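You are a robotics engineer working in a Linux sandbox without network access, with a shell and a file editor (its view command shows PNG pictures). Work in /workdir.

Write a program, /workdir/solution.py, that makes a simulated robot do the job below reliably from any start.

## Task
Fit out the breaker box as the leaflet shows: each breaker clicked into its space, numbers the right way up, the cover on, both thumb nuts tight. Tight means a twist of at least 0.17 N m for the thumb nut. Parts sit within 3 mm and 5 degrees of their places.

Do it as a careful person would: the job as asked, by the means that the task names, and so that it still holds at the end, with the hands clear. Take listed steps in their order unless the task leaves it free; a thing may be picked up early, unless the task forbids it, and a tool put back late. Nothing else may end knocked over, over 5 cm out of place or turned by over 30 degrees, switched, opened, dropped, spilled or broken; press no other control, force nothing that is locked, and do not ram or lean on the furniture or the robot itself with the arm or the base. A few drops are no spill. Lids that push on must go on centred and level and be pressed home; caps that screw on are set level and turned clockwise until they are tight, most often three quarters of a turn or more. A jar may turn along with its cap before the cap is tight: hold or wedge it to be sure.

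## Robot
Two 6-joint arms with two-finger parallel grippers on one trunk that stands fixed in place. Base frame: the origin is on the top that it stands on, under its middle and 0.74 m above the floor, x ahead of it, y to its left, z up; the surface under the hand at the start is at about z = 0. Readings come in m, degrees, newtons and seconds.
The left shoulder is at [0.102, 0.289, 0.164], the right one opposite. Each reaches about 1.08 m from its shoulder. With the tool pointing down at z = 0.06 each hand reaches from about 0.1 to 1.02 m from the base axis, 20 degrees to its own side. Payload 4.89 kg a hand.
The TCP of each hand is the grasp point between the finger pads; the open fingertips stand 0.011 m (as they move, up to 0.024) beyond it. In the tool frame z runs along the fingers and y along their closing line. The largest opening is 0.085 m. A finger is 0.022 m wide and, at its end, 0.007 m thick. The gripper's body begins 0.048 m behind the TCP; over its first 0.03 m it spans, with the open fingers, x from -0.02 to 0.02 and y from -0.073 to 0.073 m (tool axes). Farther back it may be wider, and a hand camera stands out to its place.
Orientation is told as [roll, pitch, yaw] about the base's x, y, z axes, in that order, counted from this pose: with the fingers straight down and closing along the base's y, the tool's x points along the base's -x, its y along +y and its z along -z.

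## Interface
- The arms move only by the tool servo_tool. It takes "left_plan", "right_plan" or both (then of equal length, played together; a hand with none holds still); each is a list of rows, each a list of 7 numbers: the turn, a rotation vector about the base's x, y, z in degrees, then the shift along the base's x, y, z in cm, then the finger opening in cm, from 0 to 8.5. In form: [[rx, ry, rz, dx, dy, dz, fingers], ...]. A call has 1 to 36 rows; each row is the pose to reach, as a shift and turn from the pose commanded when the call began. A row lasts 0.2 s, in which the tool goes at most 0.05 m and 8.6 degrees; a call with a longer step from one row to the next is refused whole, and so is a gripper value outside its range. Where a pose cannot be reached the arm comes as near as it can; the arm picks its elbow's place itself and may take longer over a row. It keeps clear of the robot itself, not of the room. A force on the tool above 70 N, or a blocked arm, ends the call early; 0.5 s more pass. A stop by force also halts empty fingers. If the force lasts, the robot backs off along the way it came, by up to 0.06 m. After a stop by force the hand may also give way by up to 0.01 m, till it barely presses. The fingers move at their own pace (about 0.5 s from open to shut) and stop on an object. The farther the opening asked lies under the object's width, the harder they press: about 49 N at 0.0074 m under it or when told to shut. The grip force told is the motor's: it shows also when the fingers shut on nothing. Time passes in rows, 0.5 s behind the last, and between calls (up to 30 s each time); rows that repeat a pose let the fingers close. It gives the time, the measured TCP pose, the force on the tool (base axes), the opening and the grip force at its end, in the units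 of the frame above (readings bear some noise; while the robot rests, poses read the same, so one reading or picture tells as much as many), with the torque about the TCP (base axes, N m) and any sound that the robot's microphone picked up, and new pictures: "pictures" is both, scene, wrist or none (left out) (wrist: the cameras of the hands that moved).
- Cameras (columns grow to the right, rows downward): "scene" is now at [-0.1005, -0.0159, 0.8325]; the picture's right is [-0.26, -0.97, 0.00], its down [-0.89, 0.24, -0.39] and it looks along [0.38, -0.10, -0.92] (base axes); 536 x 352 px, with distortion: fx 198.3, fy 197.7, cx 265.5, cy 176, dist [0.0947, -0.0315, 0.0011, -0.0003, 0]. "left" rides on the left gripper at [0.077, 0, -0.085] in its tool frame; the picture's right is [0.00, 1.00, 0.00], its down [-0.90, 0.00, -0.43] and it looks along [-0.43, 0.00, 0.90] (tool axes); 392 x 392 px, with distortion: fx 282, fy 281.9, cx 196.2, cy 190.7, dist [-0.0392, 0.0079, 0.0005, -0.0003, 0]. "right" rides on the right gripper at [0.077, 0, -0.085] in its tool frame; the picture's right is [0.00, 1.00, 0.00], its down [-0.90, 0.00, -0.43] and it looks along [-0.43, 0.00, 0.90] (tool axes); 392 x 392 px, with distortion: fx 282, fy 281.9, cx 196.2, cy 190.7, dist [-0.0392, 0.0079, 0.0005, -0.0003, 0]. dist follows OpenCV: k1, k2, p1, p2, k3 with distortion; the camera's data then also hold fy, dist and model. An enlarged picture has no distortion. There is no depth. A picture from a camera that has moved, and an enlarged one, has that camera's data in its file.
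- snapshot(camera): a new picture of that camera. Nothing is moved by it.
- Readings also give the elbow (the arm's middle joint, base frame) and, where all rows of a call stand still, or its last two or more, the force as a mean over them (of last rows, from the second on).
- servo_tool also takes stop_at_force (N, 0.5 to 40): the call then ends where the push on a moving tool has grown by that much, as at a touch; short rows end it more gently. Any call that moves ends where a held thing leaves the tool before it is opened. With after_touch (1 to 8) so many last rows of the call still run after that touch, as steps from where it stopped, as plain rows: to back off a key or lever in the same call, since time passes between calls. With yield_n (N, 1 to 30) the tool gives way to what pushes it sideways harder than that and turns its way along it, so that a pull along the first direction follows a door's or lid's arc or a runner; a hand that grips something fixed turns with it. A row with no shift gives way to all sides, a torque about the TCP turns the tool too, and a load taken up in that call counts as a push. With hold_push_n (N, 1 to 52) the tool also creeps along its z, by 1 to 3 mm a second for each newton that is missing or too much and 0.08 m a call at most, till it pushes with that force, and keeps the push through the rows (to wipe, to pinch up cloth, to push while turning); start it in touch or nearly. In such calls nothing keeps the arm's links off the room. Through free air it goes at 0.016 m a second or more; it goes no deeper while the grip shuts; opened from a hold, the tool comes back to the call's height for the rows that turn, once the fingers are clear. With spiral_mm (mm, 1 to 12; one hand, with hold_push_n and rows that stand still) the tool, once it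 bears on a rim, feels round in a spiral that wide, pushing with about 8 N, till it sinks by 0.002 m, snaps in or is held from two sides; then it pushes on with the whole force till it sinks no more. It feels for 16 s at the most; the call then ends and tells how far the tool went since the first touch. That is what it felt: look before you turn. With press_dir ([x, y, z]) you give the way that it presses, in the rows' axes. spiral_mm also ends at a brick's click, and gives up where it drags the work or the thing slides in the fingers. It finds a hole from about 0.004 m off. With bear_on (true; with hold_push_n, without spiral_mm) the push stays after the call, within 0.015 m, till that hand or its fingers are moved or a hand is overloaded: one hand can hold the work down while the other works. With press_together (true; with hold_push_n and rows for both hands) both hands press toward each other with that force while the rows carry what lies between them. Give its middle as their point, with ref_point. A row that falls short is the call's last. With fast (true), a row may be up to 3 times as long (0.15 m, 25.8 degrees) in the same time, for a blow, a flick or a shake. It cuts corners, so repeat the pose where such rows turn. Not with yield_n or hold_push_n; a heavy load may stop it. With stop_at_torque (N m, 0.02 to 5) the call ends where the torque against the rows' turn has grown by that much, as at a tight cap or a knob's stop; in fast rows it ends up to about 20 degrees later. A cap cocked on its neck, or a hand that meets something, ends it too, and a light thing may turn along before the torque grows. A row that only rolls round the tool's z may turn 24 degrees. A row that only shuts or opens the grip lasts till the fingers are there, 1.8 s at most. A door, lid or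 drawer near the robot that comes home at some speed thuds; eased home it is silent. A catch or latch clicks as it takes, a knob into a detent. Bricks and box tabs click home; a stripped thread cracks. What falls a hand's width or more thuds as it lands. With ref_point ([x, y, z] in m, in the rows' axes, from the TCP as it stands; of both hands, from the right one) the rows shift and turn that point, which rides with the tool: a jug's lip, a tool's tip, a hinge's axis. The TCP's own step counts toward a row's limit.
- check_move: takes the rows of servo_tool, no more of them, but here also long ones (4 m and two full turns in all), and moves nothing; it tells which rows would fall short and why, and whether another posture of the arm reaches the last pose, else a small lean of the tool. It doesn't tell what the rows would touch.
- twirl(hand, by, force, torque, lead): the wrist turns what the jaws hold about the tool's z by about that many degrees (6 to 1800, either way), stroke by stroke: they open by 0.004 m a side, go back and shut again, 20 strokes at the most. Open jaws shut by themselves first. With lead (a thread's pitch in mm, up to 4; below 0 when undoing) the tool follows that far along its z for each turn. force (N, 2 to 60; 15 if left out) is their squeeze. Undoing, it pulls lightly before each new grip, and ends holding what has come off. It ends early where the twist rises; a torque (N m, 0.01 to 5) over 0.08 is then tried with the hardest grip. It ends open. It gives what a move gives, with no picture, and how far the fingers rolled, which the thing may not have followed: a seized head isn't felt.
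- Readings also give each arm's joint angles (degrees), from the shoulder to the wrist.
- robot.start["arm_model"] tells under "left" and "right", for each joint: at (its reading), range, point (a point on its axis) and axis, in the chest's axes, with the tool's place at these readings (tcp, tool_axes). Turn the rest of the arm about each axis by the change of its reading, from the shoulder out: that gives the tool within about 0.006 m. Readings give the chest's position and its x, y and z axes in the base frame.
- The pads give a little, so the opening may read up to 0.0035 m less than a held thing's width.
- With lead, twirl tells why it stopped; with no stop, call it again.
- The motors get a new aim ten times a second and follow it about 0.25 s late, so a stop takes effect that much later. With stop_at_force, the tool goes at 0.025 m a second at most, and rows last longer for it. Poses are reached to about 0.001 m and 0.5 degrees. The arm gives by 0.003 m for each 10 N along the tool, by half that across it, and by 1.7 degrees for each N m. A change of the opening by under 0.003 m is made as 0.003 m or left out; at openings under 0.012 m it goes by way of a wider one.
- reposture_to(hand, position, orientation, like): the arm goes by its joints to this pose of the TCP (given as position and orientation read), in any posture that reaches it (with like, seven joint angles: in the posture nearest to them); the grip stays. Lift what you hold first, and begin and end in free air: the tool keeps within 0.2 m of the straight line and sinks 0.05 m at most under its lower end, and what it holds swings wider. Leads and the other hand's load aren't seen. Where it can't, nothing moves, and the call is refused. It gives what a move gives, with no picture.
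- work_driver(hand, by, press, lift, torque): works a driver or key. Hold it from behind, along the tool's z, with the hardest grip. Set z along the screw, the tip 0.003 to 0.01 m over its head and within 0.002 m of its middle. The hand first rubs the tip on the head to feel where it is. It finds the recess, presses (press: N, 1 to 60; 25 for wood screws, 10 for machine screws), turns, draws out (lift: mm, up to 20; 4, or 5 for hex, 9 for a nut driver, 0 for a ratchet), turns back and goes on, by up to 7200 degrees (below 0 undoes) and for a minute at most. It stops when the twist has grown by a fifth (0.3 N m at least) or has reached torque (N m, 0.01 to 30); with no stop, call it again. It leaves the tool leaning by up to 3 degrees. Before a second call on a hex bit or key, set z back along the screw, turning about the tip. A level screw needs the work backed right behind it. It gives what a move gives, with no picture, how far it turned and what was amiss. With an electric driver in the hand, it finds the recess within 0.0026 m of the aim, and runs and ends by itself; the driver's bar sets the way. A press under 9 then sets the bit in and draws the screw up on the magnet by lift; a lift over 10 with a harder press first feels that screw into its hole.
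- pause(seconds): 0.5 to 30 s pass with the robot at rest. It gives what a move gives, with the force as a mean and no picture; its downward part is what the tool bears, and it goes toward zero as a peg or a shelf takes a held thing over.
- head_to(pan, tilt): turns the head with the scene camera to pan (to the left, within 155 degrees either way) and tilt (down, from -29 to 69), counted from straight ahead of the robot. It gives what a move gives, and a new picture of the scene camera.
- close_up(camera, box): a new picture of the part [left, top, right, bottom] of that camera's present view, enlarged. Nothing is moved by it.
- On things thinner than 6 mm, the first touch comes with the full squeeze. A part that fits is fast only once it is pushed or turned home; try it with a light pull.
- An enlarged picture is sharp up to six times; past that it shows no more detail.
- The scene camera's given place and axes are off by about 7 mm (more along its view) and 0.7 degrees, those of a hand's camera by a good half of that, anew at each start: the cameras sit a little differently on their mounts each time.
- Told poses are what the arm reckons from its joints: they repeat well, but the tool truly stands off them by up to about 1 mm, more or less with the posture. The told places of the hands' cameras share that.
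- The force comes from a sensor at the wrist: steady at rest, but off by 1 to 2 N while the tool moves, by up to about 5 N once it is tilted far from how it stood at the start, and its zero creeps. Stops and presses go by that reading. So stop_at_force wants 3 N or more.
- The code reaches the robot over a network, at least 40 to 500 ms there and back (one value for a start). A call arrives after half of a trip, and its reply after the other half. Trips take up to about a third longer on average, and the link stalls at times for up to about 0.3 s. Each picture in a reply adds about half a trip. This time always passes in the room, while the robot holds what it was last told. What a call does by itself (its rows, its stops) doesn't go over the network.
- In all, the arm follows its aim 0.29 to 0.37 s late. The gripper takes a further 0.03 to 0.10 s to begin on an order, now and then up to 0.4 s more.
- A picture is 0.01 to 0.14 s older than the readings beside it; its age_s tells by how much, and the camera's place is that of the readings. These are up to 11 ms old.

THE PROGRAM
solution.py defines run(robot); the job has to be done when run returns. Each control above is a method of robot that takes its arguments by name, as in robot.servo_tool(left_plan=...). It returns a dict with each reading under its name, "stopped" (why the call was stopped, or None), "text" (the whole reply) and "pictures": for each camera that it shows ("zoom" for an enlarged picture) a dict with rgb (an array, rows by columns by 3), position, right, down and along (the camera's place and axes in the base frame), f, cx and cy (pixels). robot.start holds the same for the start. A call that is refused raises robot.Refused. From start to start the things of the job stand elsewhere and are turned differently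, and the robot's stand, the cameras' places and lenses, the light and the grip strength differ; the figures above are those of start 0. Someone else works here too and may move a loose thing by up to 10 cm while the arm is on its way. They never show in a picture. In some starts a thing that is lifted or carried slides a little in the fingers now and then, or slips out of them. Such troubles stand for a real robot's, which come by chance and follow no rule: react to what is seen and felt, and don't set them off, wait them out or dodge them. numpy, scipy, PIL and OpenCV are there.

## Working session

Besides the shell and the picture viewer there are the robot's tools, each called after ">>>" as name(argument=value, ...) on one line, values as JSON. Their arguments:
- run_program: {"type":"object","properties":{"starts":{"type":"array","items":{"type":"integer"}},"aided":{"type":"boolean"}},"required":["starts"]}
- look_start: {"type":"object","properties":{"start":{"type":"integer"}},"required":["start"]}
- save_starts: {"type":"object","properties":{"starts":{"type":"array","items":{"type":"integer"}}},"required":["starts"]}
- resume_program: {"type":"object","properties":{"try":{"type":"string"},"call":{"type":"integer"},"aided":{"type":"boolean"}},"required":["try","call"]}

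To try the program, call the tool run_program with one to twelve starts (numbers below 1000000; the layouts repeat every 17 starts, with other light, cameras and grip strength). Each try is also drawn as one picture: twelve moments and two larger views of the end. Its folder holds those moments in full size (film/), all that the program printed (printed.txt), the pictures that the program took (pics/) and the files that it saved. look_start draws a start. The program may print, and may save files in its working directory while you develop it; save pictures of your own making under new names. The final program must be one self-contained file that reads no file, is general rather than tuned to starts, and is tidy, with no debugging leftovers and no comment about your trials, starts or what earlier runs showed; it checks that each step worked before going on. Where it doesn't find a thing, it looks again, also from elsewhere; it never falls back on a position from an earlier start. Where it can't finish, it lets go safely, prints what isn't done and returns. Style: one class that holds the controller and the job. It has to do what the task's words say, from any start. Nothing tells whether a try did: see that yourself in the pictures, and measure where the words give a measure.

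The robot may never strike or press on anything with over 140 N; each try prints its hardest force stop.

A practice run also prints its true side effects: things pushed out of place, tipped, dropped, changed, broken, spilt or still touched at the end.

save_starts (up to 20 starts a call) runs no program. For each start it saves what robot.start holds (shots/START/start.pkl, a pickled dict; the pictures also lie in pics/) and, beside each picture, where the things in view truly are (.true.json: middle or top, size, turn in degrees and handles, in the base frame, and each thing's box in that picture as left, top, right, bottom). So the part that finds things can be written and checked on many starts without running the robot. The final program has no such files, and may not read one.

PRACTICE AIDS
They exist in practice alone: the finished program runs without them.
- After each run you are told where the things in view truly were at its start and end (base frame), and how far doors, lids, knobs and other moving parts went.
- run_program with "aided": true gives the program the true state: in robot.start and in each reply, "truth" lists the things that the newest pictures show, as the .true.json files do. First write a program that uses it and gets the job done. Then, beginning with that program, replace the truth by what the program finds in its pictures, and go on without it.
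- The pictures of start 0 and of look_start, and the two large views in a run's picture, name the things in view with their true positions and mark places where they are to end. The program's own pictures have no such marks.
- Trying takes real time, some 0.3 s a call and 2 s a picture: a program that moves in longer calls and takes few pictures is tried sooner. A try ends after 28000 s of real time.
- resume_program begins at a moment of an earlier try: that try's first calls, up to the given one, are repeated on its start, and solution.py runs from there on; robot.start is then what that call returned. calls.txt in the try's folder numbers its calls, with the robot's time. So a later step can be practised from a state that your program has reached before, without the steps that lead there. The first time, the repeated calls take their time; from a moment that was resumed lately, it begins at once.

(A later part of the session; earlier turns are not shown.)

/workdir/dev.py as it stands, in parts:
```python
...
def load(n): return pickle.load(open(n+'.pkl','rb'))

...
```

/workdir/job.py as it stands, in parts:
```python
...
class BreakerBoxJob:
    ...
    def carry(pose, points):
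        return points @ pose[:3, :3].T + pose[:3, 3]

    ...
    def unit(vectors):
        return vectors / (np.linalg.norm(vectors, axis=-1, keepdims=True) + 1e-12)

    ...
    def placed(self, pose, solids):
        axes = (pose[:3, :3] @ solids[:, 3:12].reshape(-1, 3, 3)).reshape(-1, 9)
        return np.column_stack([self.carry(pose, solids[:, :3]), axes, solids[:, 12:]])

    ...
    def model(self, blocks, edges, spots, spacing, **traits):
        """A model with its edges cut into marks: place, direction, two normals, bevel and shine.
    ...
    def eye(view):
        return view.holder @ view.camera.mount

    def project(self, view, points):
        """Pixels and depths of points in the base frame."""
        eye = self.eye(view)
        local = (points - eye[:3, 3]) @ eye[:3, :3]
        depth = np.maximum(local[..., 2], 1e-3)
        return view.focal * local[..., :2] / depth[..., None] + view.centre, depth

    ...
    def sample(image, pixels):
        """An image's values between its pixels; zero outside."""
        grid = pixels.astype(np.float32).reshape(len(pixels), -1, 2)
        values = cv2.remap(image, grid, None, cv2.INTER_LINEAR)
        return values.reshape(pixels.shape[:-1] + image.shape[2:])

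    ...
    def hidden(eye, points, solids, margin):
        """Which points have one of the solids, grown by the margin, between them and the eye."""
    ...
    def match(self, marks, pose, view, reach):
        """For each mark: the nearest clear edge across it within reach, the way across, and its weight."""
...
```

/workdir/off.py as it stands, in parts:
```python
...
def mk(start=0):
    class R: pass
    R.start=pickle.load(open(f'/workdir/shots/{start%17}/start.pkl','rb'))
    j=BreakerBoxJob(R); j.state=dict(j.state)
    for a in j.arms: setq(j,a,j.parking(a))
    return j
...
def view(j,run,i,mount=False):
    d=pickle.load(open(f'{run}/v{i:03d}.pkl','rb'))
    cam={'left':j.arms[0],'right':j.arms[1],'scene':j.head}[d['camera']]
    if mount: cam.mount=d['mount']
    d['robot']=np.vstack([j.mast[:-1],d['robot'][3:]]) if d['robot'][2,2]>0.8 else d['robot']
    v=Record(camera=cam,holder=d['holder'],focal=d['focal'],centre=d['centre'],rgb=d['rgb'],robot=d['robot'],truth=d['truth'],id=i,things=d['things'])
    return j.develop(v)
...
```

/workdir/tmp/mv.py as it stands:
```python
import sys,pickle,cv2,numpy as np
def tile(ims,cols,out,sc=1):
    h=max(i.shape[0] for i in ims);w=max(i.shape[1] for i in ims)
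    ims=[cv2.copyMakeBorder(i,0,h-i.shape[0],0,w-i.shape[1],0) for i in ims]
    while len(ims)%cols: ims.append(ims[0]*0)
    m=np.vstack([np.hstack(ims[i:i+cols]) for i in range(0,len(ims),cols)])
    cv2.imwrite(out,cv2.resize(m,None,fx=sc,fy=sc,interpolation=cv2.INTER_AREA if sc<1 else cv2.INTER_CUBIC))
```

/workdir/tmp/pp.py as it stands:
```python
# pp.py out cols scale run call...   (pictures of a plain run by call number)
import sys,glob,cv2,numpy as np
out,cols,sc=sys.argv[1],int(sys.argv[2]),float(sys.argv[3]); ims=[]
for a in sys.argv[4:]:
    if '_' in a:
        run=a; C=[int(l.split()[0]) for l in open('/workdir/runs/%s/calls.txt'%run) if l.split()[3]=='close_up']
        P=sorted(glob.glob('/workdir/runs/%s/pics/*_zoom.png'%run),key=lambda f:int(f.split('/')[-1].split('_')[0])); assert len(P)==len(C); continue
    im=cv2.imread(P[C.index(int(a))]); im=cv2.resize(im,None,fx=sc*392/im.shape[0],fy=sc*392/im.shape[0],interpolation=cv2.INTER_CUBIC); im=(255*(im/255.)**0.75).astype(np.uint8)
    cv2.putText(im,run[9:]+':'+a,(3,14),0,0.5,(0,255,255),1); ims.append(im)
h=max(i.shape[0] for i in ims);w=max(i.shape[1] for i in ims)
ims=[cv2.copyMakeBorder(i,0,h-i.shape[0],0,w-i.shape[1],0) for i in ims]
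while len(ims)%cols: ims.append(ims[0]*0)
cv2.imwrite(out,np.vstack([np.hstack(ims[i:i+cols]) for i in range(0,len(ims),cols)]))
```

View /workdir/tmp/m343.png

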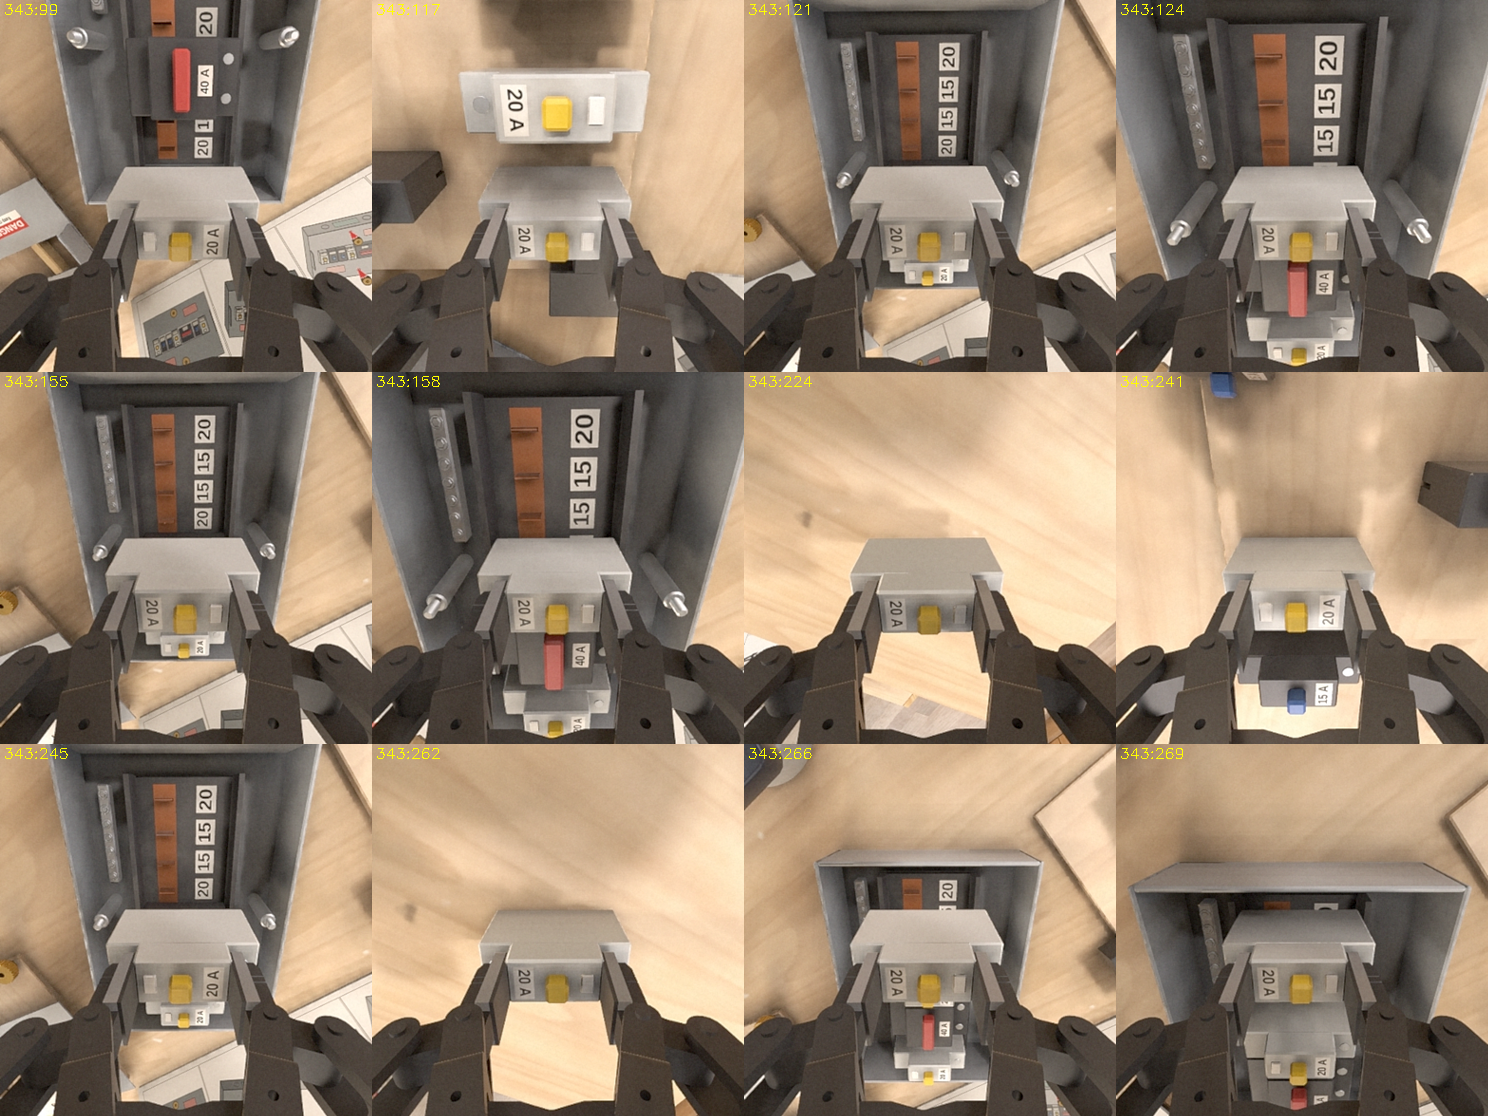

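```bash
cd /workdir && sed -n 700,1135p solution.py
```

```text
        return values.reshape(pixels.shape[:-1] + image.shape[2:])

    @staticmethod
    def hidden(eye, points, solids, margin):
        """Which points have one of the solids, grown by the margin, between them and the eye."""
        turns = solids[:, 3:12].reshape(-1, 3, 3)
        start = (points[None] - solids[:, None, :3]) @ turns
        way = (eye - solids[:, None, :3]) @ turns - start + 1e-12
        half = (solids[:, 12:15] + solids[:, 15:] * [1, 1, 0.7] + margin)[:, None]
        near, far = (-np.sign(way) * half - start) / way, (np.sign(way) * half - start) / way
        miss = abs(start[..., 0] * way[..., 1] - start[..., 1] * way[..., 0]) / np.hypot(way[..., 0], way[..., 1])
        beside_round = (solids[:, 15:] > 0) & (miss > half[..., 0])
        return ((np.maximum(near.max(2), 0) < np.minimum(far.min(2), 1)) & ~beside_round).any(0)

    def viewpoint(self, arm, target, distance, earlier, sight_angle=30, tool_angle=0):
        """The nearest free posture that shows the target, from another side than the earlier views."""
        now, obstacles, neighbour = self.angles(arm), self.obstacles(), self.parked_body(self.other(arm))
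        choices = []
        for yaw, tilt in itertools.product(range(0, 360, 20), itertools.product((0, 25, -25), (-10, 3, 22), [0])):
            pose = self.frame(turn=(0, 0, yaw)) @ self.frame(turn=tilt) @ self.TOOL_DOWN
            eye = pose @ arm.mount
            sight = self.unit(eye[:3, :3] @ (0, -0.08, 1))
            pose[:3, 3] = target - distance * sight - eye[:3, 3]
            fresh = all(sight @ self.unit(target - self.eye(view)[:3, 3])
                        < np.cos(np.radians(sight_angle)) and self.apart(pose, view.holder)[1] > tool_angle
                        for view in earlier)
            angles = self.inverse(arm, pose) if fresh else None
            if angles is not None:
                lean = np.degrees(np.arccos(-sight[2]))
                choices.append((np.linalg.norm(angles - now) + abs(lean - 24) / 30, angles, sight))

        def clear(angles, sight):
            beam = self.capsule(target - 0.05 * sight, target - (distance - 0.05) * sight, 0.015)[None]
            robot = np.vstack([self.mast, neighbour, self.links(arm, angles)[1][:5]])
            hand, own, _ = self.room(arm, angles, self.WIDE, obstacles, neighbour=neighbour)
            return hand > 0.025 and own > 0.015 and self.gap(beam, robot) > 0

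        good = (angles for _, angles, sight in sorted(choices, key=lambda choice: choice[0]) if clear(angles, sight))
        return next((angles for angles in itertools.islice(good, 4) if self.route(arm, angles)), None)

    def look(self, arm, target, distance, count, **wishes):
        """Views of a point from as many sides as asked for and as can be had."""
        self.park(self.other(arm))
        views, arm.grip = [], self.WIDE
        for _ in range(count):
            angles = self.viewpoint(arm, np.array(target), distance, views, **wishes)
            if angles is not None:
                self.travel(arm, angles)
                views.append(self.picture(arm))
        return views

    # ------------------------------------------------------------------ fitting models to pictures

    def visible_marks(self, model, pose, view, others):
        """The model's marks that a view shows, each put on the side of its bevel that draws the edge."""
        marks, eye = model.marks, self.eye(view)[:3, 3]
        points = self.carry(pose, marks[:, :3])
        toward = self.unit(eye - points) @ pose[:3, :3]
        first, second = (marks[:, 6:9] * toward).sum(1), (marks[:, 9:12] * toward).sum(1)
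        pixels = self.project(view, points)[0]
        shown = (np.maximum(first, second) > 0.1) & (pixels > 4).all(1) & (pixels < view.size - 5).all(1)
        shown &= abs((marks[:, 3:6] * toward).sum(1)) < 0.93
        for solids, margin in ((self.placed(pose, model.solids), -0.0004), (others, 0.0005), (view.robot, 0.002)):
            shown[shown] = ~self.hidden(eye, points[shown], solids, margin)
        share = np.where(np.minimum(first, second) > 0.15, 0.5, (first > second) == (first + second > 0))[:, None]
        marks = marks.copy()
        marks[:, :3] -= marks[:, 12:13] * (share * marks[:, 6:9] + (1 - share) * marks[:, 9:12])
        return marks[shown]

    def match(self, marks, pose, view, reach):
        """For each mark: the nearest clear edge across it within reach, the way across, and its weight."""
        points = self.carry(pose, marks[:, :3])
        pixels, depth = self.project(view, points)
        along = self.unit(self.project(view, points + 1e-4 * marks[:, 3:6] @ pose[:3, :3].T)[0] - pixels)
        across = along[:, ::-1] * [1, -1]
        span = max(2.0, reach * view.focal / np.median(depth))
        offsets = np.arange(-np.ceil(span) - 1, np.ceil(span) + 1.1, 0.5)
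        grid = (pixels[:, None, None] + offsets[:, None, None] * across[:, None, None]
                + np.array([[-1.5], [0], [1.5]]) * along[:, None, None])
        tones = self.sample(view.tone, grid).mean(2)
        slopes = tones[:, 2:] - tones[:, :-2]
        strength = np.linalg.norm(slopes, axis=2)
        left, middle, right = strength[:, :-2], strength[:, 1:-1], strength[:, 2:]
        peaks = (middle >= left) & (middle > right) & (slopes[:, 1:-1, 0] * marks[:, 13:] >= 0)
        merit = peaks * middle / (middle + 0.2 * span) * np.exp(-(offsets[2:-2] / span) ** 2)
        best = (np.arange(len(marks)), merit.argmax(1))
        left, middle, right = left[best], middle[best], right[best]
        found = offsets[2:-2][best[1]] + 0.25 * (left - right) / np.minimum(left + right - 2 * middle, -1e-6)
        weight = peaks[best] * np.clip((middle - 0.08) / 0.25, 0, 1)
        return pixels + np.clip(found, -span - 1, span + 1)[:, None] * across, across, weight, span

    def fit(self, model, pose, views, spread, reaches, others=None, camera=None, axes=np.eye(3)):
        """Moves a model onto the edges in the views; with a camera given, its mount is adjusted too.

        `spread` is how far off the pose may be: mm along and degrees about the given axes.
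        Gives the pose, the share of its marks that lie on an edge, and how many marks were seen.
        """
        others = self.table if others is None else others
        pivot = model.marks[:, :3].mean(0)
        start = pose @ self.frame(pivot)
        basis = np.eye(12)
        basis[:3, :3] = basis[3:6, 3:6] = axes
        firmness = basis * np.r_[spread, [5, 5, 5, 0.7, 0.7, 0.7] if camera else [1e-6] * 6] ** -2.0 @ basis.T
        scale = np.tile(np.repeat([0.001, np.pi / 180], 3), 2)
        nominal = np.eye(4) if camera in (None, self.head) else self.CAMERA_MOUNT
        support, count = 0.0, 0
        for step, reach in enumerate(reaches):
            if step % 3 == 0:
                shown = [(view, self.visible_marks(model, pose, view, others)) for view in views]
                shown = [(view, marks) for view, marks in shown if len(marks)]
            matches = [self.match(marks, pose, view, reach / 1000) for view, marks in shown]
            for _ in range(3):
                centre = pose @ self.frame(pivot)
                shift, turn = self.difference(start, centre)
                slip, twist = self.difference(np.eye(4), np.linalg.inv(nominal) @ (camera.mount if camera else nominal))
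                normal = firmness.copy()
                pull = -firmness @ np.r_[shift * 1000, turn, slip * 1000, twist]
                support, count = 0.0, 0
                for (view, marks), (found, across, weight, span) in zip(shown, matches):
                    eye, points = self.eye(view), self.carry(pose, marks[:, :3])
                    local = (points - eye[:3, 3]) @ eye[:3, :3]
                    flat = local[:, :2] / local[:, 2:]
                    error = ((view.focal * flat + view.centre - found) * across).sum(1)
                    slope = np.column_stack([across, -(across * flat).sum(1)]) * view.focal / local[:, 2:]
                    push = slope @ eye[:3, :3].T
                    rows = np.hstack([push, self.cross(points - centre[:3, 3], push),
                                      (view.camera is camera) * np.hstack([-slope, self.cross(slope, local)])]) * scale
                    trust = weight / (1 + (error / max(0.6, span / 4)) ** 2)
                    normal += rows.T @ (rows * trust[:, None])
                    pull -= rows.T @ (error * trust)
                    tolerance = np.maximum(1.0, 0.0007 * view.focal / local[:, 2])
                    support, count = support + (weight * (abs(error) < tolerance)).sum(), count + len(marks)
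                change = np.linalg.solve(normal, pull)
                pose = (self.frame(centre[:3, 3] + change[:3] / 1000, change[3:6])
                        @ self.shifted(pose, -centre[:3, 3]))
                if camera:
                    camera.mount = camera.mount @ self.frame(change[6:9] / 1000, change[9:])
        return pose, support / max(count, 1), count

    def as_seen(self, model, pose, view, others):
        """A model of just the edges that a view shows clearly, each put exactly where it shows."""
        marks = self.visible_marks(model, pose, view, others)
        if len(marks):
            found, _, weight, _ = self.match(marks, pose, view, 0.001)
            pixels, depth = self.project(view, self.carry(pose, marks[:, :3]))
            shifts = (found - pixels) * depth[:, None] / view.focal
            marks[:, :3] += shifts @ self.eye(view)[:3, :2].T @ pose[:3, :3]
            marks[:, 12] = 0
            marks = marks[(weight > 0.5) & (np.linalg.norm(shifts, axis=1) < 0.001)]
        return Record(solids=model.solids[:0], marks=marks) if len(marks) > 25 else model

    def evidence(self, view, known, blur):
        """Maps of a view's colours and edge directions, blank where the robot or a known thing is in the way."""
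        eye = self.eye(view)
        pixels = np.dstack(np.meshgrid(*(np.arange(1, size, 3) for size in view.size)))
        rays = np.dstack([(pixels - view.centre) / view.focal, np.ones(pixels.shape[:2])]) @ eye[:3, :3].T
        ground = (eye[:3, 3] + rays * (0.012 - eye[2, 3]) / np.minimum(rays[..., 2:], -0.05)).reshape(-1, 3)
        covered = self.hidden(eye[:3, 3], ground, np.vstack([view.robot, known]), 0.001).reshape(pixels.shape[:2])
        clear = cv2.resize((~covered).astype(np.float32), tuple(view.size))[..., None]
        width = blur * view.focal / eye[2, 3]
        smooth = cv2.GaussianBlur(view.colours, (0, 0), max(0.5, width / 3))
        down, right = np.gradient(smooth, axis=(0, 1))
        twice = np.dstack([(right ** 2 - down ** 2).sum(2), 2 * (right * down).sum(2)])
        edges = twice / (np.linalg.norm(twice, axis=2, keepdims=True) + (0.1 / max(2.0, width)) ** 2)
        edges = cv2.GaussianBlur(edges, (0, 0), width / 1.5) * (0.3 + 0.7 * clear)
        return [np.pad(chart.transpose(2, 0, 1), ((0, 0), (1, 1), (1, 1))).astype(np.float32, order="C")
                for chart in (view.tints * clear, edges)]

    def rate(self, model, poses, view, maps, marks=None):
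        """How well each of many poses agrees with a view's colours or, given marks, with its edges."""
        rows = (model.spots if marks is None else marks).astype(np.float32).T
        into = np.tensordot(np.linalg.inv(self.eye(view))[:3], poses, (1, 1)).astype(np.float32)
        turns, shifts = np.ascontiguousarray(into[..., :3]), into[..., 3:]
        x, y, z = turns @ rows[:3] + shifts
        z = np.maximum(z, 1e-3)
        x, y = x / z, y / z
        u, v = (np.clip(flat * np.float32(view.focal) + np.float32(centre + 1.5), 0, int(size) + 1).astype(np.int32)
                for flat, centre, size in zip((x, y), view.centre, view.size))
        pixels, toward = v * maps[0].shape[2] + u, -self.unit((turns * shifts).sum(0))
        if marks is None:
            weight = np.maximum(toward @ rows[3:6], 0) * rows[7]
            value = maps[0].take(pixels + rows[6].astype(np.int32) * maps[0][0].size)
        else:
            weight = np.maximum(toward @ rows[6:9], toward @ rows[9:12]).clip(0, 0.6)
            right, down, ahead = turns @ rows[3:6]
            x, y = right - x * ahead, down - y * ahead
            value = ((maps[1][0].take(pixels) * (y * y - x * x) - 2 * maps[1][1].take(pixels) * x * y)
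                     / (x * x + y * y + 1e-9))
        return np.einsum("ij,ij->i", value, weight) / (weight.sum(1) + 1e-6)

    def total(self, model, poses, views, maps, marks=None):
        return np.concatenate([sum(self.rate(model, part, *seen, marks) for seen in zip(views, maps))
                               for part in np.array_split(poses, len(poses) // 500 + 1)])

    def search(self, model, views, maps, area, turns, step):
        """Poses of a model, turned in the given ways, in an area (x0, x1, y0, y1), best first."""
        def spread(turns, cells):
            poses = np.tile(np.array(turns), (len(cells), 1, 1, 1))
            poses[:, :, :2, 3] += cells[:, None]
            return poses.reshape(-1, 4, 4)

        cells = np.dstack(np.meshgrid(np.arange(*area[:2], step), np.arange(*area[2:], step))).reshape(-1, 2)
        if len(cells) * len(turns) > 200000:
            promise = self.total(model, spread(turns[::len(turns) // 8 + 1], cells), views, maps)
            cells = cells[np.argsort(-promise.reshape(len(cells), -1).max(1))[:200000 // len(turns)]]
        poses = spread(turns, cells)
        scores = self.total(model, poses, views, maps)
        best, marks = np.argsort(-scores)[:16000], model.marks[::max(1, len(model.marks) // 110)]
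        return poses[best][np.argsort(-scores[best] - 1.5 * self.total(model, poses[best], views, maps, marks))]

    def heights(self, corner, cells, step):
        """A map of how high the known things stand, in square cells from a corner on."""
        solids = np.vstack([self.obstacles()[1:], *self.uneven])
        ground = np.dstack(np.meshgrid(*(np.arange(count) * step for count in cells), indexing="ij")) + corner
        above = [self.hidden(np.array([*corner, 1000]), np.insert(ground.reshape(-1, 2), 2, z, axis=1),
                             solids[solids[:, 2] < 0.3], 0.0005) for z in np.arange(0.0025, 0.1, 0.005)]
        return 0.005 * np.sum(above, axis=0).reshape(cells)

    def tumbles(self, model, count):
        """Random turns of a fallen thing; many have an edge or a face level."""
        angles = self.random.uniform(0, 360, (count, 3))
        angles[:, 1] = np.degrees(np.arccos(self.random.uniform(np.cos(np.radians(model.tips)), 1, count)))
        angles = np.where(self.random.uniform(size=(count, 3)) < (0.6, 0.4, 0), 90 * np.round(angles / 90), angles)
        return Rotation.from_euler("zxz", angles, degrees=True).as_matrix()

    @staticmethod
    def varied(scores, places, count):
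        """The numbers of the best scores, with no more than a small share from any one patch of the table."""
        patches = np.round(places[:, :2] / 0.04) @ (1, 1000)
        order = np.lexsort((-scores, patches))
        crowded = np.arange(len(order)) - np.searchsorted(patches[order], patches[order]) > count / 20
        return order[np.lexsort((-scores[order], crowded))[:count]]

    def search_fallen(self, model, views, maps, area):
        """Poses of a model that lies anyhow on whatever is in an area, best first: random ones, then refined."""
        def poses_of(turns, middles):
            poses = np.tile(np.eye(4), (len(turns), 1, 1))
            poses[:, :3, :3], poses[:, :3, 3] = turns, middles - turns @ model.middle
            return poses

        def score(poses):
            return self.total(model, poses, views, maps) + 3 * self.total(model, poses, views, maps, marks)

        marks, tumbles, kept = model.marks[::len(model.marks) // 70 + 1], self.tumbles(model, 40000), []
        low, high = np.array(area[::2]), np.array(area[1::2])
        relief = self.heights(low - 0.16, tuple(((high - low + 0.33) / 0.005).astype(int)), 0.005)
        feet = (marks[::2, :3] - model.middle) @ np.swapaxes(tumbles, 1, 2)
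        strides = np.array([relief.shape[1], 1])
        footprints = np.round(0.8 * feet[..., :2] / 0.005).astype(int) @ strides
        places = self.random.uniform(low, high, (len(tumbles), 2))
        for _ in range(24):
            cells = np.round((places - low + 0.16) / 0.005).astype(int) @ strides
            middles = np.column_stack([places, (relief.take(cells[:, None] + footprints) - feet[..., 2]).max(1)])
            poses = poses_of(tumbles, middles)
            likely = self.varied(self.total(model, poses, views, maps), places, 8000)
            best = likely[self.varied(score(poses[likely]), places[likely], 150)]
            kept.append((tumbles[best], middles[best]))
            places = np.vstack([places[best].repeat(100, 0), self.random.uniform(low, high, (25000, 2))])
            places = self.random.permutation(np.clip(self.random.normal(places, 0.01), low, high))
        turns, middles = map(np.concatenate, zip(*kept))
        for width in (1, 0.7, 0.5, 0.35, 0.25, 0.2):
            steps = self.random.normal(0, width, (len(turns), 50, 6)) * (np.arange(50) > 0)[:, None]
            reach = min(0.25, 0.01 / np.linalg.norm(marks[:, :3] - model.middle, axis=1).mean())
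            turns = Rotation.from_rotvec(reach * steps[..., 3:].reshape(-1, 3)).as_matrix() @ turns.repeat(50, 0)
            middles = (middles[:, None] + model.step * steps[..., :3]).reshape(-1, 3)
            scores = score(poses_of(turns, middles)).reshape(-1, 50)
            order = self.varied(scores.max(1), middles[::50], int(0.65 * len(scores)))
            best = 50 * order + scores.argmax(1)[order]
            turns, middles = turns[best], middles[best]
        return poses_of(turns, middles)

    # ------------------------------------------------------------------ finding the things

    def middle(self, thing):
        return self.carry(thing.pose, thing.model.middle)

    def lowest(self, model, pose):
        return self.carry(pose, model.marks[:, :3])[:, 2].min()

    def forget(self, *things):
        self.things = [thing for thing in self.things if not any(thing is other for other in things)]

    def loose(self, *kinds):
        """The known parts that are neither fitted nor held."""
        return [thing for thing in self.things if thing.kind in (kinds or self.PARTS) and thing.seat is None
                and not any(arm.load and arm.load.thing is thing for arm in self.arms)]

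    def missing(self, kinds):
        """The parts of these kinds whose whereabouts aren't known."""
        return [kind for kind in dict.fromkeys(kinds)
                for _ in range(self.PARTS.get(kind, 1) - sum(thing.kind == kind for thing in self.things))]

    def distinct(self, model, poses, count):
        """The first poses of a ranked list that differ from one another."""
        middles, left, chosen = poses[:, :3, :3] @ model.middle + poses[:, :3, 3], np.ones(len(poses), bool), []
        while left.any() and len(chosen) < count:
            first = left.argmax()
            chosen.append(poses[first])
            alike = poses[:, :3, 2] @ poses[first, :3, 2] > 0.94
            if model is not self.models["nut"]:
                alike &= abs(poses[:, :3, 1] @ poses[first, :3, 1]) > 0.94
            left &= ~(alike & (np.linalg.norm(middles - middles[first], axis=1) < 2.5 * model.step))
        return chosen

    def level(self, model, pose):
        """The nearest pose that has one of the model's faces flat, turned about the model's middle."""
        axis = abs(pose[2, :3]).argmax()
        turn = Rotation.align_vectors([0, 0, 1], pose[:3, axis] * np.sign(pose[2, axis]))[0].as_rotvec(degrees=True)
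        middle = self.carry(pose, model.middle)
        return self.frame(middle, turn) @ self.shifted(pose, -middle)

    def settled(self, model, pose):
        """A fitted pose put right: what is nearly level is level, and nothing lies under the table's top."""
        if self.apart(pose, self.level(model, pose))[1] < model.flat:
            pose = self.level(model, pose)
        return self.shifted(pose, (0, 0, max(0.0, -self.lowest(model, pose))))

    def detect(self, kinds, views, area, fallen=False):
        """Adds the best things of the listed kinds that the views show in an area, none inside another."""
        known, found, added = self.obstacles(), [], []
        for kind in sorted(set(kinds)):
            model = self.models[kind]
            maps = [self.evidence(view, known, model.step) for view in views]
            turns = [self.frame(turn=(0, 0, yaw)) @ rest for rest in model.rests for yaw in model.yaws]
            poses = self.search(model, views, maps, area, turns, model.step)
            guesses = [(pose, model.spread) for pose in self.distinct(model, poses, 3 + 4 * kinds.count(kind))]
            if fallen:
                levers = [self.placed(thing.pose, thing.model.solids[-1:]) for thing in self.things
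                          if thing.kind in self.BREAKERS]
                maps = [self.evidence(view, np.vstack([self.table, *levers]), model.step) for view in views]
                poses = self.search_fallen(model, views, maps, area)
                guesses += [(pose, (6, 6, 6, 10, 10, 10)) for pose in self.distinct(model, poses, 20)]
            for pose, spread in guesses:
                reaches = model.step * np.array([1100, 900, 700, 500, 350, 300])
                pose, support, count = self.fit(model, pose, views, spread, reaches, known)
                if count > 0.2 * len(model.marks) and (support > 0.5 or not fallen):
                    colour = np.average([self.rate(model, pose[None], *seen)[0] for seen in zip(views, maps)], weights=[
                        1 + len(self.visible_marks(model, pose, view, known)) for view in views])
                    found.append((min(support + colour, 3 * support), kind, self.settled(model, pose)))
        wanted = list(kinds)
        for merit, kind, pose in sorted(found, key=lambda entry: -entry[0]):
            model = self.models[kind]
            solids, middle = self.placed(pose, model.solids), self.carry(pose, model.middle)
            rivals = self.loose() + [thing for thing in self.fitted() if thing.kind == kind]
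            taken = any(np.linalg.norm(self.middle(thing) - middle) < 0.018 for thing in rivals)
            sunk = self.gap(solids, self.obstacles()[1:]) < -0.008 * merit
            if kind in wanted and merit > 1.15 and not taken and not sunk:
                wanted.remove(kind)
                added.append(self.add(kind, pose))
        return added

    def overview(self, area, height=0.0):
        """A view of an area from the head, with both arms out of the way."""
        for arm in self.arms:
            self.park(arm)
        return self.picture(self.head, np.array(list(itertools.product(area[:2], area[2:], (0, height)))))

    def nearer_arm(self, point):
        return self.arms[int(point[1] < 0)]

    @staticmethod
    def around(point, reach):
        return np.repeat(point[:2], 2) + reach * np.array([-1, 1, -1, 1])

    def find_near(self, kinds, point):
        """Looks for missing parts, however they may lie, round a point: with the head and from three sides."""
        area, point = self.around(point, 0.16), point * [1, 1, 0]
        views = [self.overview(area, 0.08)] + self.look(self.nearer_arm(point), point, 0.335, 3)
        self.detect(self.missing(kinds), views, area, fallen=True)

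    def find(self, kinds):
        """Looks for the missing parts of these kinds all over the table, first with the head alone."""
        first = "left" if kinds[0] in self.BREAKERS else "right"
        for area in sorted(self.AREAS.values(), key=lambda area: area is not self.AREAS[first]):
            if self.missing(kinds):
                views = [self.overview(area)]
                guesses = self.detect(self.missing(kinds), views, area)
                if sum(thing.kind in self.BREAKERS for thing in guesses) > 1:
                    points = np.array([self.middle(thing) for thing in guesses])
                    centre = (points.min(0) + points.max(0)) / 2
                    views += self.look(self.nearer_arm(centre), centre, 0.38, 3)
                    self.forget(*guesses)
                    for some in (views, views, views[1:] or views):
                        self.detect(self.missing(kinds), some, area)

    def search_order(self, start):
        """Where to look for a missing part, in turn: everywhere with the head (None), then round these points."""
        grid = np.array(list(itertools.product((0.02, 0.28, 0.54), np.linspace(-0.52, 0.52, 5), [0])))
        return [None, *sorted([self.box.pose[:3, 3], *grid], key=lambda point: np.linalg.norm(point - start))]

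    def search_on(self, kind):
        """Takes the next step in the search for a part."""
        if not self.unsearched:
            raise LookupError(f"no {kind} is to be seen")
        point = self.unsearched.pop(0)
        if point is None:
            self.find([kind])
        else:
            self.find_near([kind], point)

    def refit(self, thing, views, least=0.1):
        """Fits a part anew to close views. Tells whether they confirm it; None if they show too little of it.

        It may be the other way round, above all if it would else reach down into the table.
        """
        model, others = thing.model, self.obstacles(thing)
        pose, support, count = self.fit(model, thing.pose, views, model.spread, (6, 5, 4, 3, 2, 1.5), others)
        if count < least * len(model.marks) * len(views):
            return None
        same, twin = (self.fit(model, guess, views, model.spread, (2, 1.5, 1.2), others)
                      for guess in (pose, pose @ model.twin))
        old, new = (share + 25 * min(0.0, self.lowest(model, guess) + 0.002) for guess, share, _ in (same, twin))
        pose, support, _ = twin if new > old + 0.04 * (thing.sure and thing.kind in self.BREAKERS) else same
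        if support < 0.5:
            return False
        thing.pose, thing.sure = self.settled(model, pose), True
        return True

    def close_views(self, arm, thing):
        size = np.linalg.norm(thing.model.solids[:, 12:14], axis=1).max()
        views = self.look(arm, self.middle(thing), 0.17 + 1.1 * size, 2)
        if not views:
            raise RuntimeError(f"the {arm.name} hand can't get a view of the {thing.kind}")
        return views

    def inspect(self, arm, thing):
        """Looks at a part and what lies around it from close by, and seeks anew what isn't where it was."""
        centre, views = self.middle(thing), self.close_views(arm, thing)
        nearby = [other for other in self.loose() if np.linalg.norm(self.middle(other) - centre) < 0.15]
        verdicts = [(other, self.refit(other, views, 0.1 if other is thing else 0.25)) for other in nearby]
        gone = [other for other, verdict in verdicts if verdict is False or (verdict is None and other is thing)]
        self.forget(*gone)
        found = self.detect([other.kind for other in gone], views, self.around(centre, 0.13))
        if len(found) < sum(other.sure for other in gone):
            self.lost = centre
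        thing.inspected = arm
```

```bash
cd /workdir && python tmp/pp.py tmp/m343b.png 4 0.95 037_start343 109 111 114 254 256 259 378 380 384 387 391 399; cat off.py
```

```text
import pickle,numpy as np,time,glob,cv2,importlib,sys
from job import *
np.set_printoptions(precision=3,suppress=True,linewidth=200)
def mk(start=0):
    class R: pass
    R.start=pickle.load(open(f'/workdir/shots/{start%17}/start.pkl','rb'))
    j=BreakerBoxJob(R); j.state=dict(j.state)
    for a in j.arms: setq(j,a,j.parking(a))
    return j
def setq(j,a,q,opening=0.085):
    T=j.forward(a,q)[0]; d=np.degrees(q)
    j.state[a.name+'_joint angles']=[d[0],d[1],0,*d[2:]]; j.state[a.name+'_position']=T[:3,3]
    j.state[a.name+'_orientation']=Rotation.from_matrix((T@j.TOOL_DOWN)[:3,:3]).as_euler('xyz',degrees=True); a.aim=T; j.state[a.name+'_opening']=opening
def view(j,run,i,mount=False):
    d=pickle.load(open(f'{run}/v{i:03d}.pkl','rb'))
    cam={'left':j.arms[0],'right':j.arms[1],'scene':j.head}[d['camera']]
    if mount: cam.mount=d['mount']
    d['robot']=np.vstack([j.mast[:-1],d['robot'][3:]]) if d['robot'][2,2]>0.8 else d['robot']
    v=Record(camera=cam,holder=d['holder'],focal=d['focal'],centre=d['centre'],rgb=d['rgb'],robot=d['robot'],truth=d['truth'],id=i,things=d['things'])
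    return j.develop(v)
sys.path.insert(0,'/workdir/tmp')
from mv import tile
def draw(j,v,items,sc=2,others=None):
    im=cv2.resize(v.rgb[:,:,::-1],None,fx=sc,fy=sc,interpolation=cv2.INTER_CUBIC); im=(255*(im/255.)**0.8).astype(np.uint8)
    for k,(m,p) in enumerate(items):
        o=np.vstack([j.table]+[j.placed(q,n.solids) for i,(n,q) in enumerate(items) if i!=k])
        mk_=j.visible_marks(m,p,v,o)
        for u in j.project(v,j.carry(p,mk_[:,:3]))[0]: cv2.circle(im,tuple(np.round(((u+.5)*sc-.5)*8).astype(int)),8,[(0,255,0),(0,0,255),(255,0,255),(255,255,0),(0,255,255),(255,80,0),(0,140,255)][k%7],-1,cv2.LINE_AA,3)
    return im
def yaw(p): return np.degrees(np.arctan2(p[1,0],p[0,0]))
def truth(run,n): return [t for t in pickle.load(open(run+'/truth.pkl','rb')) if t['name'].endswith(n)]
def calmk(s):
    c=pickle.load(open('/workdir/tmp/cal.pkl','rb'))[s]; j=mk(s)
    for cam,m,w in zip([*j.arms,j.head],c['mounts'],c['wood']): cam.mount=m; cam.wood=w
    j.box=j.add('box',c['box']); return j,f'/workdir/runs/010_start{s}'
DATA=[0,1,2,3,5,6,7,9,10,12,13]
```

View /workdir/tmp/m343b.png

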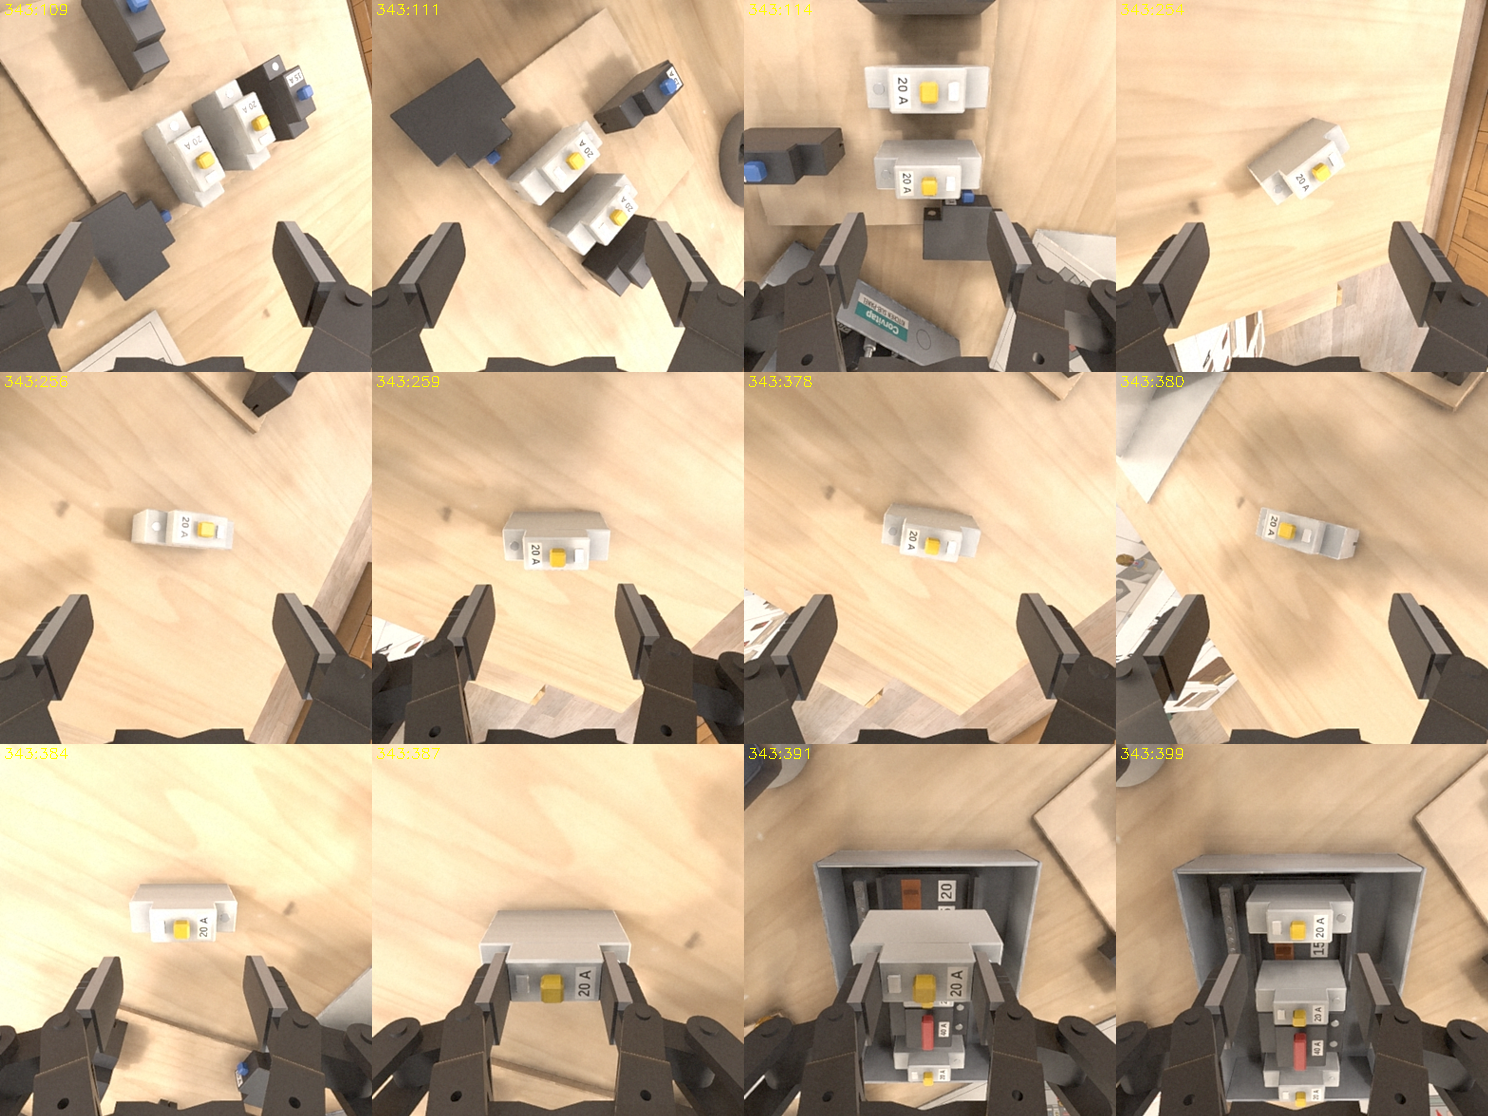

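```bash
cd /workdir && cat hooks.py; cat tmp/t_lim.py; for r in $(ls runs | cut -d_ -f1 | sort -u); do echo -n "$r:$(ls runs/${r}_*/v*.pkl 2>/dev/null | wc -l) "; done; df -h /workdir | tail -1
```

```text
import os, pickle, time, traceback, functools
np.set_printoptions(precision=4, suppress=True, linewidth=200)
LOG=open('log.txt','w')
def log(*a): print(*a,file=LOG,flush=True)
def r1(x,k=1): return np.round(np.array(x,float),k).tolist()
class Dev(BreakerBoxJob):
    nview=0; truth={}; ncall=0; verbose=False; quiet=0; t0=time.time()
    def now(self): return '[%d %.0fs]'%(self.ncall,self.state['time_s'])
    def call(self,name,**k):
        r=super().call(name,**k); self.ncall+=1
        e=[l for l in r['text'].split('\n') if not l.startswith(("left_","right_","chest","head","time_s","truth")) and "joints allow" not in l and l.strip()]
        arm=[a for a in self.arms if a.name+'_plan' in k or k.get('hand')==a.name]
        odd=r.get('stopped') or (e and name not in('close_up','head_to','snapshot'))
        if name=='check_move': odd='fall short' in r['text']
        if arm and (odd or self.verbose):
            a=arm[0]; p=self.tool(a)[:3,3]; F=self.reading(a,'wrist_force')
            if self.box is not None and self.verbose: p=self.carry(np.linalg.inv(self.box.pose),p); F=F@self.box.pose[:3,:3]
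            log('      *',self.now(),name,a.name,'p',r1(p*1000),'F',r1(F),'T',r1(self.reading(a,'torque'),2),'open',r1(self.reading(a,'opening')*1000),[x[:230] for x in e])
        if r.get('truth') and name in('close_up','head_to','snapshot'): self.truth=r['truth']
        return r
    def picture(self,camera,around=None):
        v=super().picture(camera,around); self.nview+=1; v.id=self.nview
        d=dict(camera=camera.name,mount=camera.mount,holder=v.holder,focal=v.focal,centre=v.centre,rgb=v.rgb,robot=v.robot,truth=self.truth,time=self.state['time_s'],wood=camera.wood,
               things=[(t.kind,t.pose,t.seat) for t in self.things],loads=[(a.name,a.load.thing.kind,a.load.pose) for a in self.arms if a.load])
        pickle.dump(d,open('v%03d.pkl'%v.id,'wb'))
        return v
    def fit(self,*a,**k):
        r=super().fit(*a,**k); self.lastfits.append(r); return r
    lastfits=[]
    def sups(self): s=' '.join('%.2f/%d'%r[1:] for r in self.lastfits[:3])+(' best %.2f of %d'%(max(r[1] for r in self.lastfits),len(self.lastfits)) if len(self.lastfits)>3 else ''); self.lastfits=[]; return s
    def desc(self,t): return '%s@%s tilt %.0f'%(t.kind,r1(self.middle(t)*1000,1),np.degrees(np.arccos(np.clip(t.pose[2,2],-1,1))))
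    def detect(self,kinds,views,area,fallen=False):
        t0=time.process_time(); r=super().detect(kinds,views,area,fallen)
        if kinds: log(self.now(),'detect','FALLEN %s %s cpu %.0f'%(kinds,r1(area,3),time.process_time()-t0) if fallen else '',len(kinds),'v',[v.id for v in views],[self.desc(t) for t in r])
        return r
    def calibrate(self,arm):
        self.lastfits=[]; r=super().calibrate(arm); log(self.now(),'calibrate',arm.name,r,self.sups(),r1(self.box.pose[:3,3]*1000),r1(np.degrees(np.arctan2(self.box.pose[1,0],self.box.pose[0,0])),2)); return r
    def refit(self,t,views,*a):
        self.lastfits=[]; p=t.pose; r=super().refit(t,views,*a); log('   refit',self.desc(t),r,self.sups(),'v',[v.id for v in views],'moved %.1f'%(1000*np.linalg.norm(self.middle(t)-self.carry(p,t.model.middle)))); return r
    def plan(self,things,seats):
        t=time.process_time(); m=super().plan(things,seats)
        if m is None: log(self.now(),'plan NONE',[self.desc(x) for x in things]); return m
        T=m.thing.pose@m.grasp.pose
        log(self.now(),'plan',m.arm.name,self.desc(m.thing),'w%.0f lean %.0f'%(m.grasp.width*1000,np.degrees(np.arccos(min(1,-T[2,2])))),'SEAT' if m.seat is not None else 'to %s lean %.0f up %.0f'%(r1(m.place[:2,3]*1000,0),np.degrees(np.arccos(min(1,-(m.place@m.grasp.pose)[2,2]))),m.place[2,2]),'cpu %.1f'%(time.process_time()-t)); return m
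    def pick(self,arm,thing,grasp):
        self.lastfits=[]; super().pick(arm,thing,grasp)
    def set_grip(self,arm,o):
        if o==0: log('   hover',self.sups(),'v',self.nview)
        super().set_grip(arm,o)
    def check_load(self,arm,view):
        self.lastfits=[]; p=arm.load.pose; ret=super().check_load(arm,view); d=self.difference(p,arm.load.pose); g=self.difference(np.linalg.inv(arm.load.grasp.pose),arm.load.pose)
        log('   load v%d'%view.id,self.sups(),'change',r1(d[0]*1000),r1(d[1]),'vs ideal',r1(g[0]*1000),r1(g[1]),'open',r1(self.reading(arm,'opening')*1000))
        return ret
    def note_load(self,arm,view):
        self.lastfits=[]; p=arm.load.pose; super().note_load(arm,view); d=self.difference(p,arm.load.pose)
        log('   grip v%d'%view.id,self.sups(),'marks',len(arm.load.looks.marks),'change',r1(d[0]*1000),r1(d[1]),'open',r1(self.reading(arm,'opening')*1000))
    DROPS=0; dropping=False; ndrop=0
    def travel(self,arm,goal):
        if not hasattr(self,'rng'): self.rng=np.random.default_rng(int(1e4*abs(self.robot.start['left_position'][0]))+self.ncall)
        self.dropping=bool(arm.load) and self.rng.uniform()<self.dropchance(arm) and goal is not None and abs(goal-self.angles(arm)).max()>0.2
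        try: super().travel(arm,goal)
        finally: self.dropping=False
    def dropchance(self,arm): return self.DROPS
    def droprow(self,n): return int(n*self.rng.uniform()**0.6)
    def plan_rows(self,arm,poses):
        r=super().plan_rows(arm,poses)
        if self.dropping and len(poses)<=34:
            rows=r[arm.name+'_plan']; k=min(self.droprow(len(rows)),len(rows)-1); log('   INDUCED DROP row',k,'of',len(rows)); del rows[k+2:]; self.dropping=False
            for row in rows[k:]: row[6]=min(8.5,arm.load.grasp.width*100+2)
        return r
    def check_box(self,views):
        self.lastfits=[]; p=self.box.pose
        try: return super().check_box(views)
        finally: d=self.difference(p,self.box.pose); log('   box v%d'%views[0].id,self.sups(),'change',r1(d[0]@p[:3,:3]*1000),r1(d[1][2],2))
    def loud(f):
        def g(self,*a):
            self.verbose=True
            try: return getattr(BreakerBoxJob,f)(self,*a)
            finally: self.verbose=False
        return g
    plug_breaker=loud('plug_breaker'); lay_cover=loud('lay_cover'); screw_nut=loud('screw_nut')
    def confirm(self,arm,t,seat):
        try: return super().confirm(arm,t,seat)
        finally:
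            if t.kind not in self.BREAKERS: log('   confirm',t.kind,t.seat is not None,'seat',r1((self.box.pose@seat@self.frame(t.model.middle))[:3,3]*1000))
    def mishap(self,t):
        log(self.now(),'MISHAP',t,self.sups(),'v',self.nview,'lost',None if self.lost is None else r1(self.lost*1000,0)); print(self.now(),t)
    def recover(self):
        import sys
        if sys.exc_info()[0]: log(traceback.format_exc())
        super().recover()
    def install(self,kind,seats):
        log(self.now(),'=== install',kind,r1(seats[0][:3,3]*1000),'real %.0f'%(time.time()-self.t0))
        pickle.dump(dict(things=[(t.kind,t.pose,t.seat,t.moved) for t in self.things],mounts=[c.mount for c in (*self.arms,self.head)],wood=[c.wood for c in (*self.arms,self.head)],
            head=self.head.pose,surface=self.surface,uneven=self.uneven,furniture=self.furniture,nview=self.nview),open('state%04d.pkl'%self.ncall,'wb'))
        return super().install(kind,seats)
    def restore(self,f):
        d=pickle.load(open(f,'rb'))
        for k,p,s,m in d['things']:
            t=self.add(k,p); t.seat=s; t.moved=m
            if k=='box': self.box=t
        for c,m,w in zip((*self.arms,self.head),d['mounts'],d['wood']): c.mount=m; c.wood=w
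        self.head.pose=d['head']; self.surface=d['surface']; self.uneven=d['uneven']; self.furniture=d['furniture']
def resumed(robot,run,state):
    S=pickle.load(open('/workdir/runs/%s/start.pkl'%run,'rb')) if os.path.exists('/workdir/runs/%s/start.pkl'%run) else pickle.load(open('/workdir/shots/%s/start.pkl'%run.split('start')[1],'rb'))
    for k in ('arm_model','pictures'): robot.start[k]=S[k]
    j=Dev(robot); j.restore('/workdir/runs/%s/state%04d.pkl'%(run,state)); j.ncall=state
    for a in j.arms: a.grip=float(j.reading(a,'opening'))
    return j
def run(robot):
    pickle.dump({k:robot.start[k] for k in ('arm_model','pictures')},open('start.pkl','wb'))
    j=Dev(robot)
    try: j.work()
    except Exception: log(traceback.format_exc()); raise
    log(j.now(),'END real %.0f'%(time.time()-j.t0))
Dev.TIME_LIMIT=2300
002:0 003:0 004:0 005:0 006:0 007:0 008:0 009:58 010:308 011:192 012:8 013:12 014:8 015:9 016:23 017:868 020:0 021:2541 022:1777 023:0 024:0 025:0 026:0 027:0 028:1576 030:0 031:46 032:0 033:0 034:0 035:1396 036:1499 037:0 /dev/vda        252G  7.2G   75G   9% /
```

```bash
cd /workdir && cat > tmp/e_print.py <<'EOF'
import sys,re,os; sys.path.insert(0,'/workdir')
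from off import *
# collects rectified top-face crops of breakers in inspect views (belief after refit)
out=[]
gx,gy=np.meshgrid(np.arange(-12,12.1,0.5),np.arange(-22,22.1,0.5),indexing='ij')
G=np.dstack([gx,gy,np.full(gx.shape,60.)])/1000
for run in sorted(glob.glob('/workdir/runs/0[23]*_start*')):
    if not os.path.exists(run+'/log.txt') or not os.path.exists(run+'/v020.pkl'): continue
    j=mk(int(run.split('start')[1])); cache={}
    def V(i):
        if i not in cache:
            d=pickle.load(open(f'{run}/v{i:03d}.pkl','rb')); cam={'left':j.arms[0],'right':j.arms[1],'scene':j.head}[d['camera']]; cam.wood=d.get('wood')
            cache[i]=view(j,run,i,True)
        return cache[i]
    for l in open(run+'/log.txt'):
        m=re.match(r'\s+refit (double|single|ground-fault)@(\[.*?\]) tilt (\d+) True (.*) v (\[.*?\])',l)
        if not m: continue
        ids=eval(m[5]); mid=np.array(eval(m[2]))/1000; model=j.models[m[1]]
        if not os.path.exists(f'{run}/v{ids[-1]+1:03d}.pkl'): continue
        T=V(ids[-1]+1).things; c=[(k,p) for k,p,s in T if k==m[1] and np.linalg.norm(j.carry(p,model.middle)-mid)<0.001]
        if not c: continue
        pose=c[0][1]; others=np.vstack([j.table]+[j.placed(p,j.models[k].solids) for k,p,s in T if p is not pose])
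        rec=dict(run=run[14:],kind=m[1],tilt=int(m[3]),ids=ids,sups=m[4],views=[],pose=pose,others=others)
        for i in ids:
            v=V(i); P=j.carry(pose,G); px,dep=j.project(v,P); eye=j.eye(v)[:3,3]
            vis=(px>3).all(2)&(px<v.size-4).all(2); flat=P.reshape(-1,3)
            for S,mg in ((j.placed(pose,model.solids),-0.0004),(others,0.0005),(v.robot,0.002)): vis&=~j.hidden(eye,flat,S,mg).reshape(vis.shape)
            rec['views'].append(dict(tone=j.sample(v.tone,px)[...,0],rgb=j.sample(v.rgb,px),vis=vis,face=j.unit(eye-P[24,44])@pose[:3,2],res=v.focal/dep[24,44]/1000))
        out.append(rec)
    print(run,len(out),flush=True)
pickle.dump(out,open('/workdir/tmp/prints.pkl','wb'))
EOF
time PYTHONPATH=$PYTHONPATH:/workdir/tmp OMP_NUM_THREADS=1 python tmp/e_print.py | tail -3
```

```text
/workdir/runs/036_start329 1502
/workdir/runs/036_start330 1531
/workdir/runs/036_start331 1552
real	5m10.515s
user	4m48.016s
sys	0m4.906s
```

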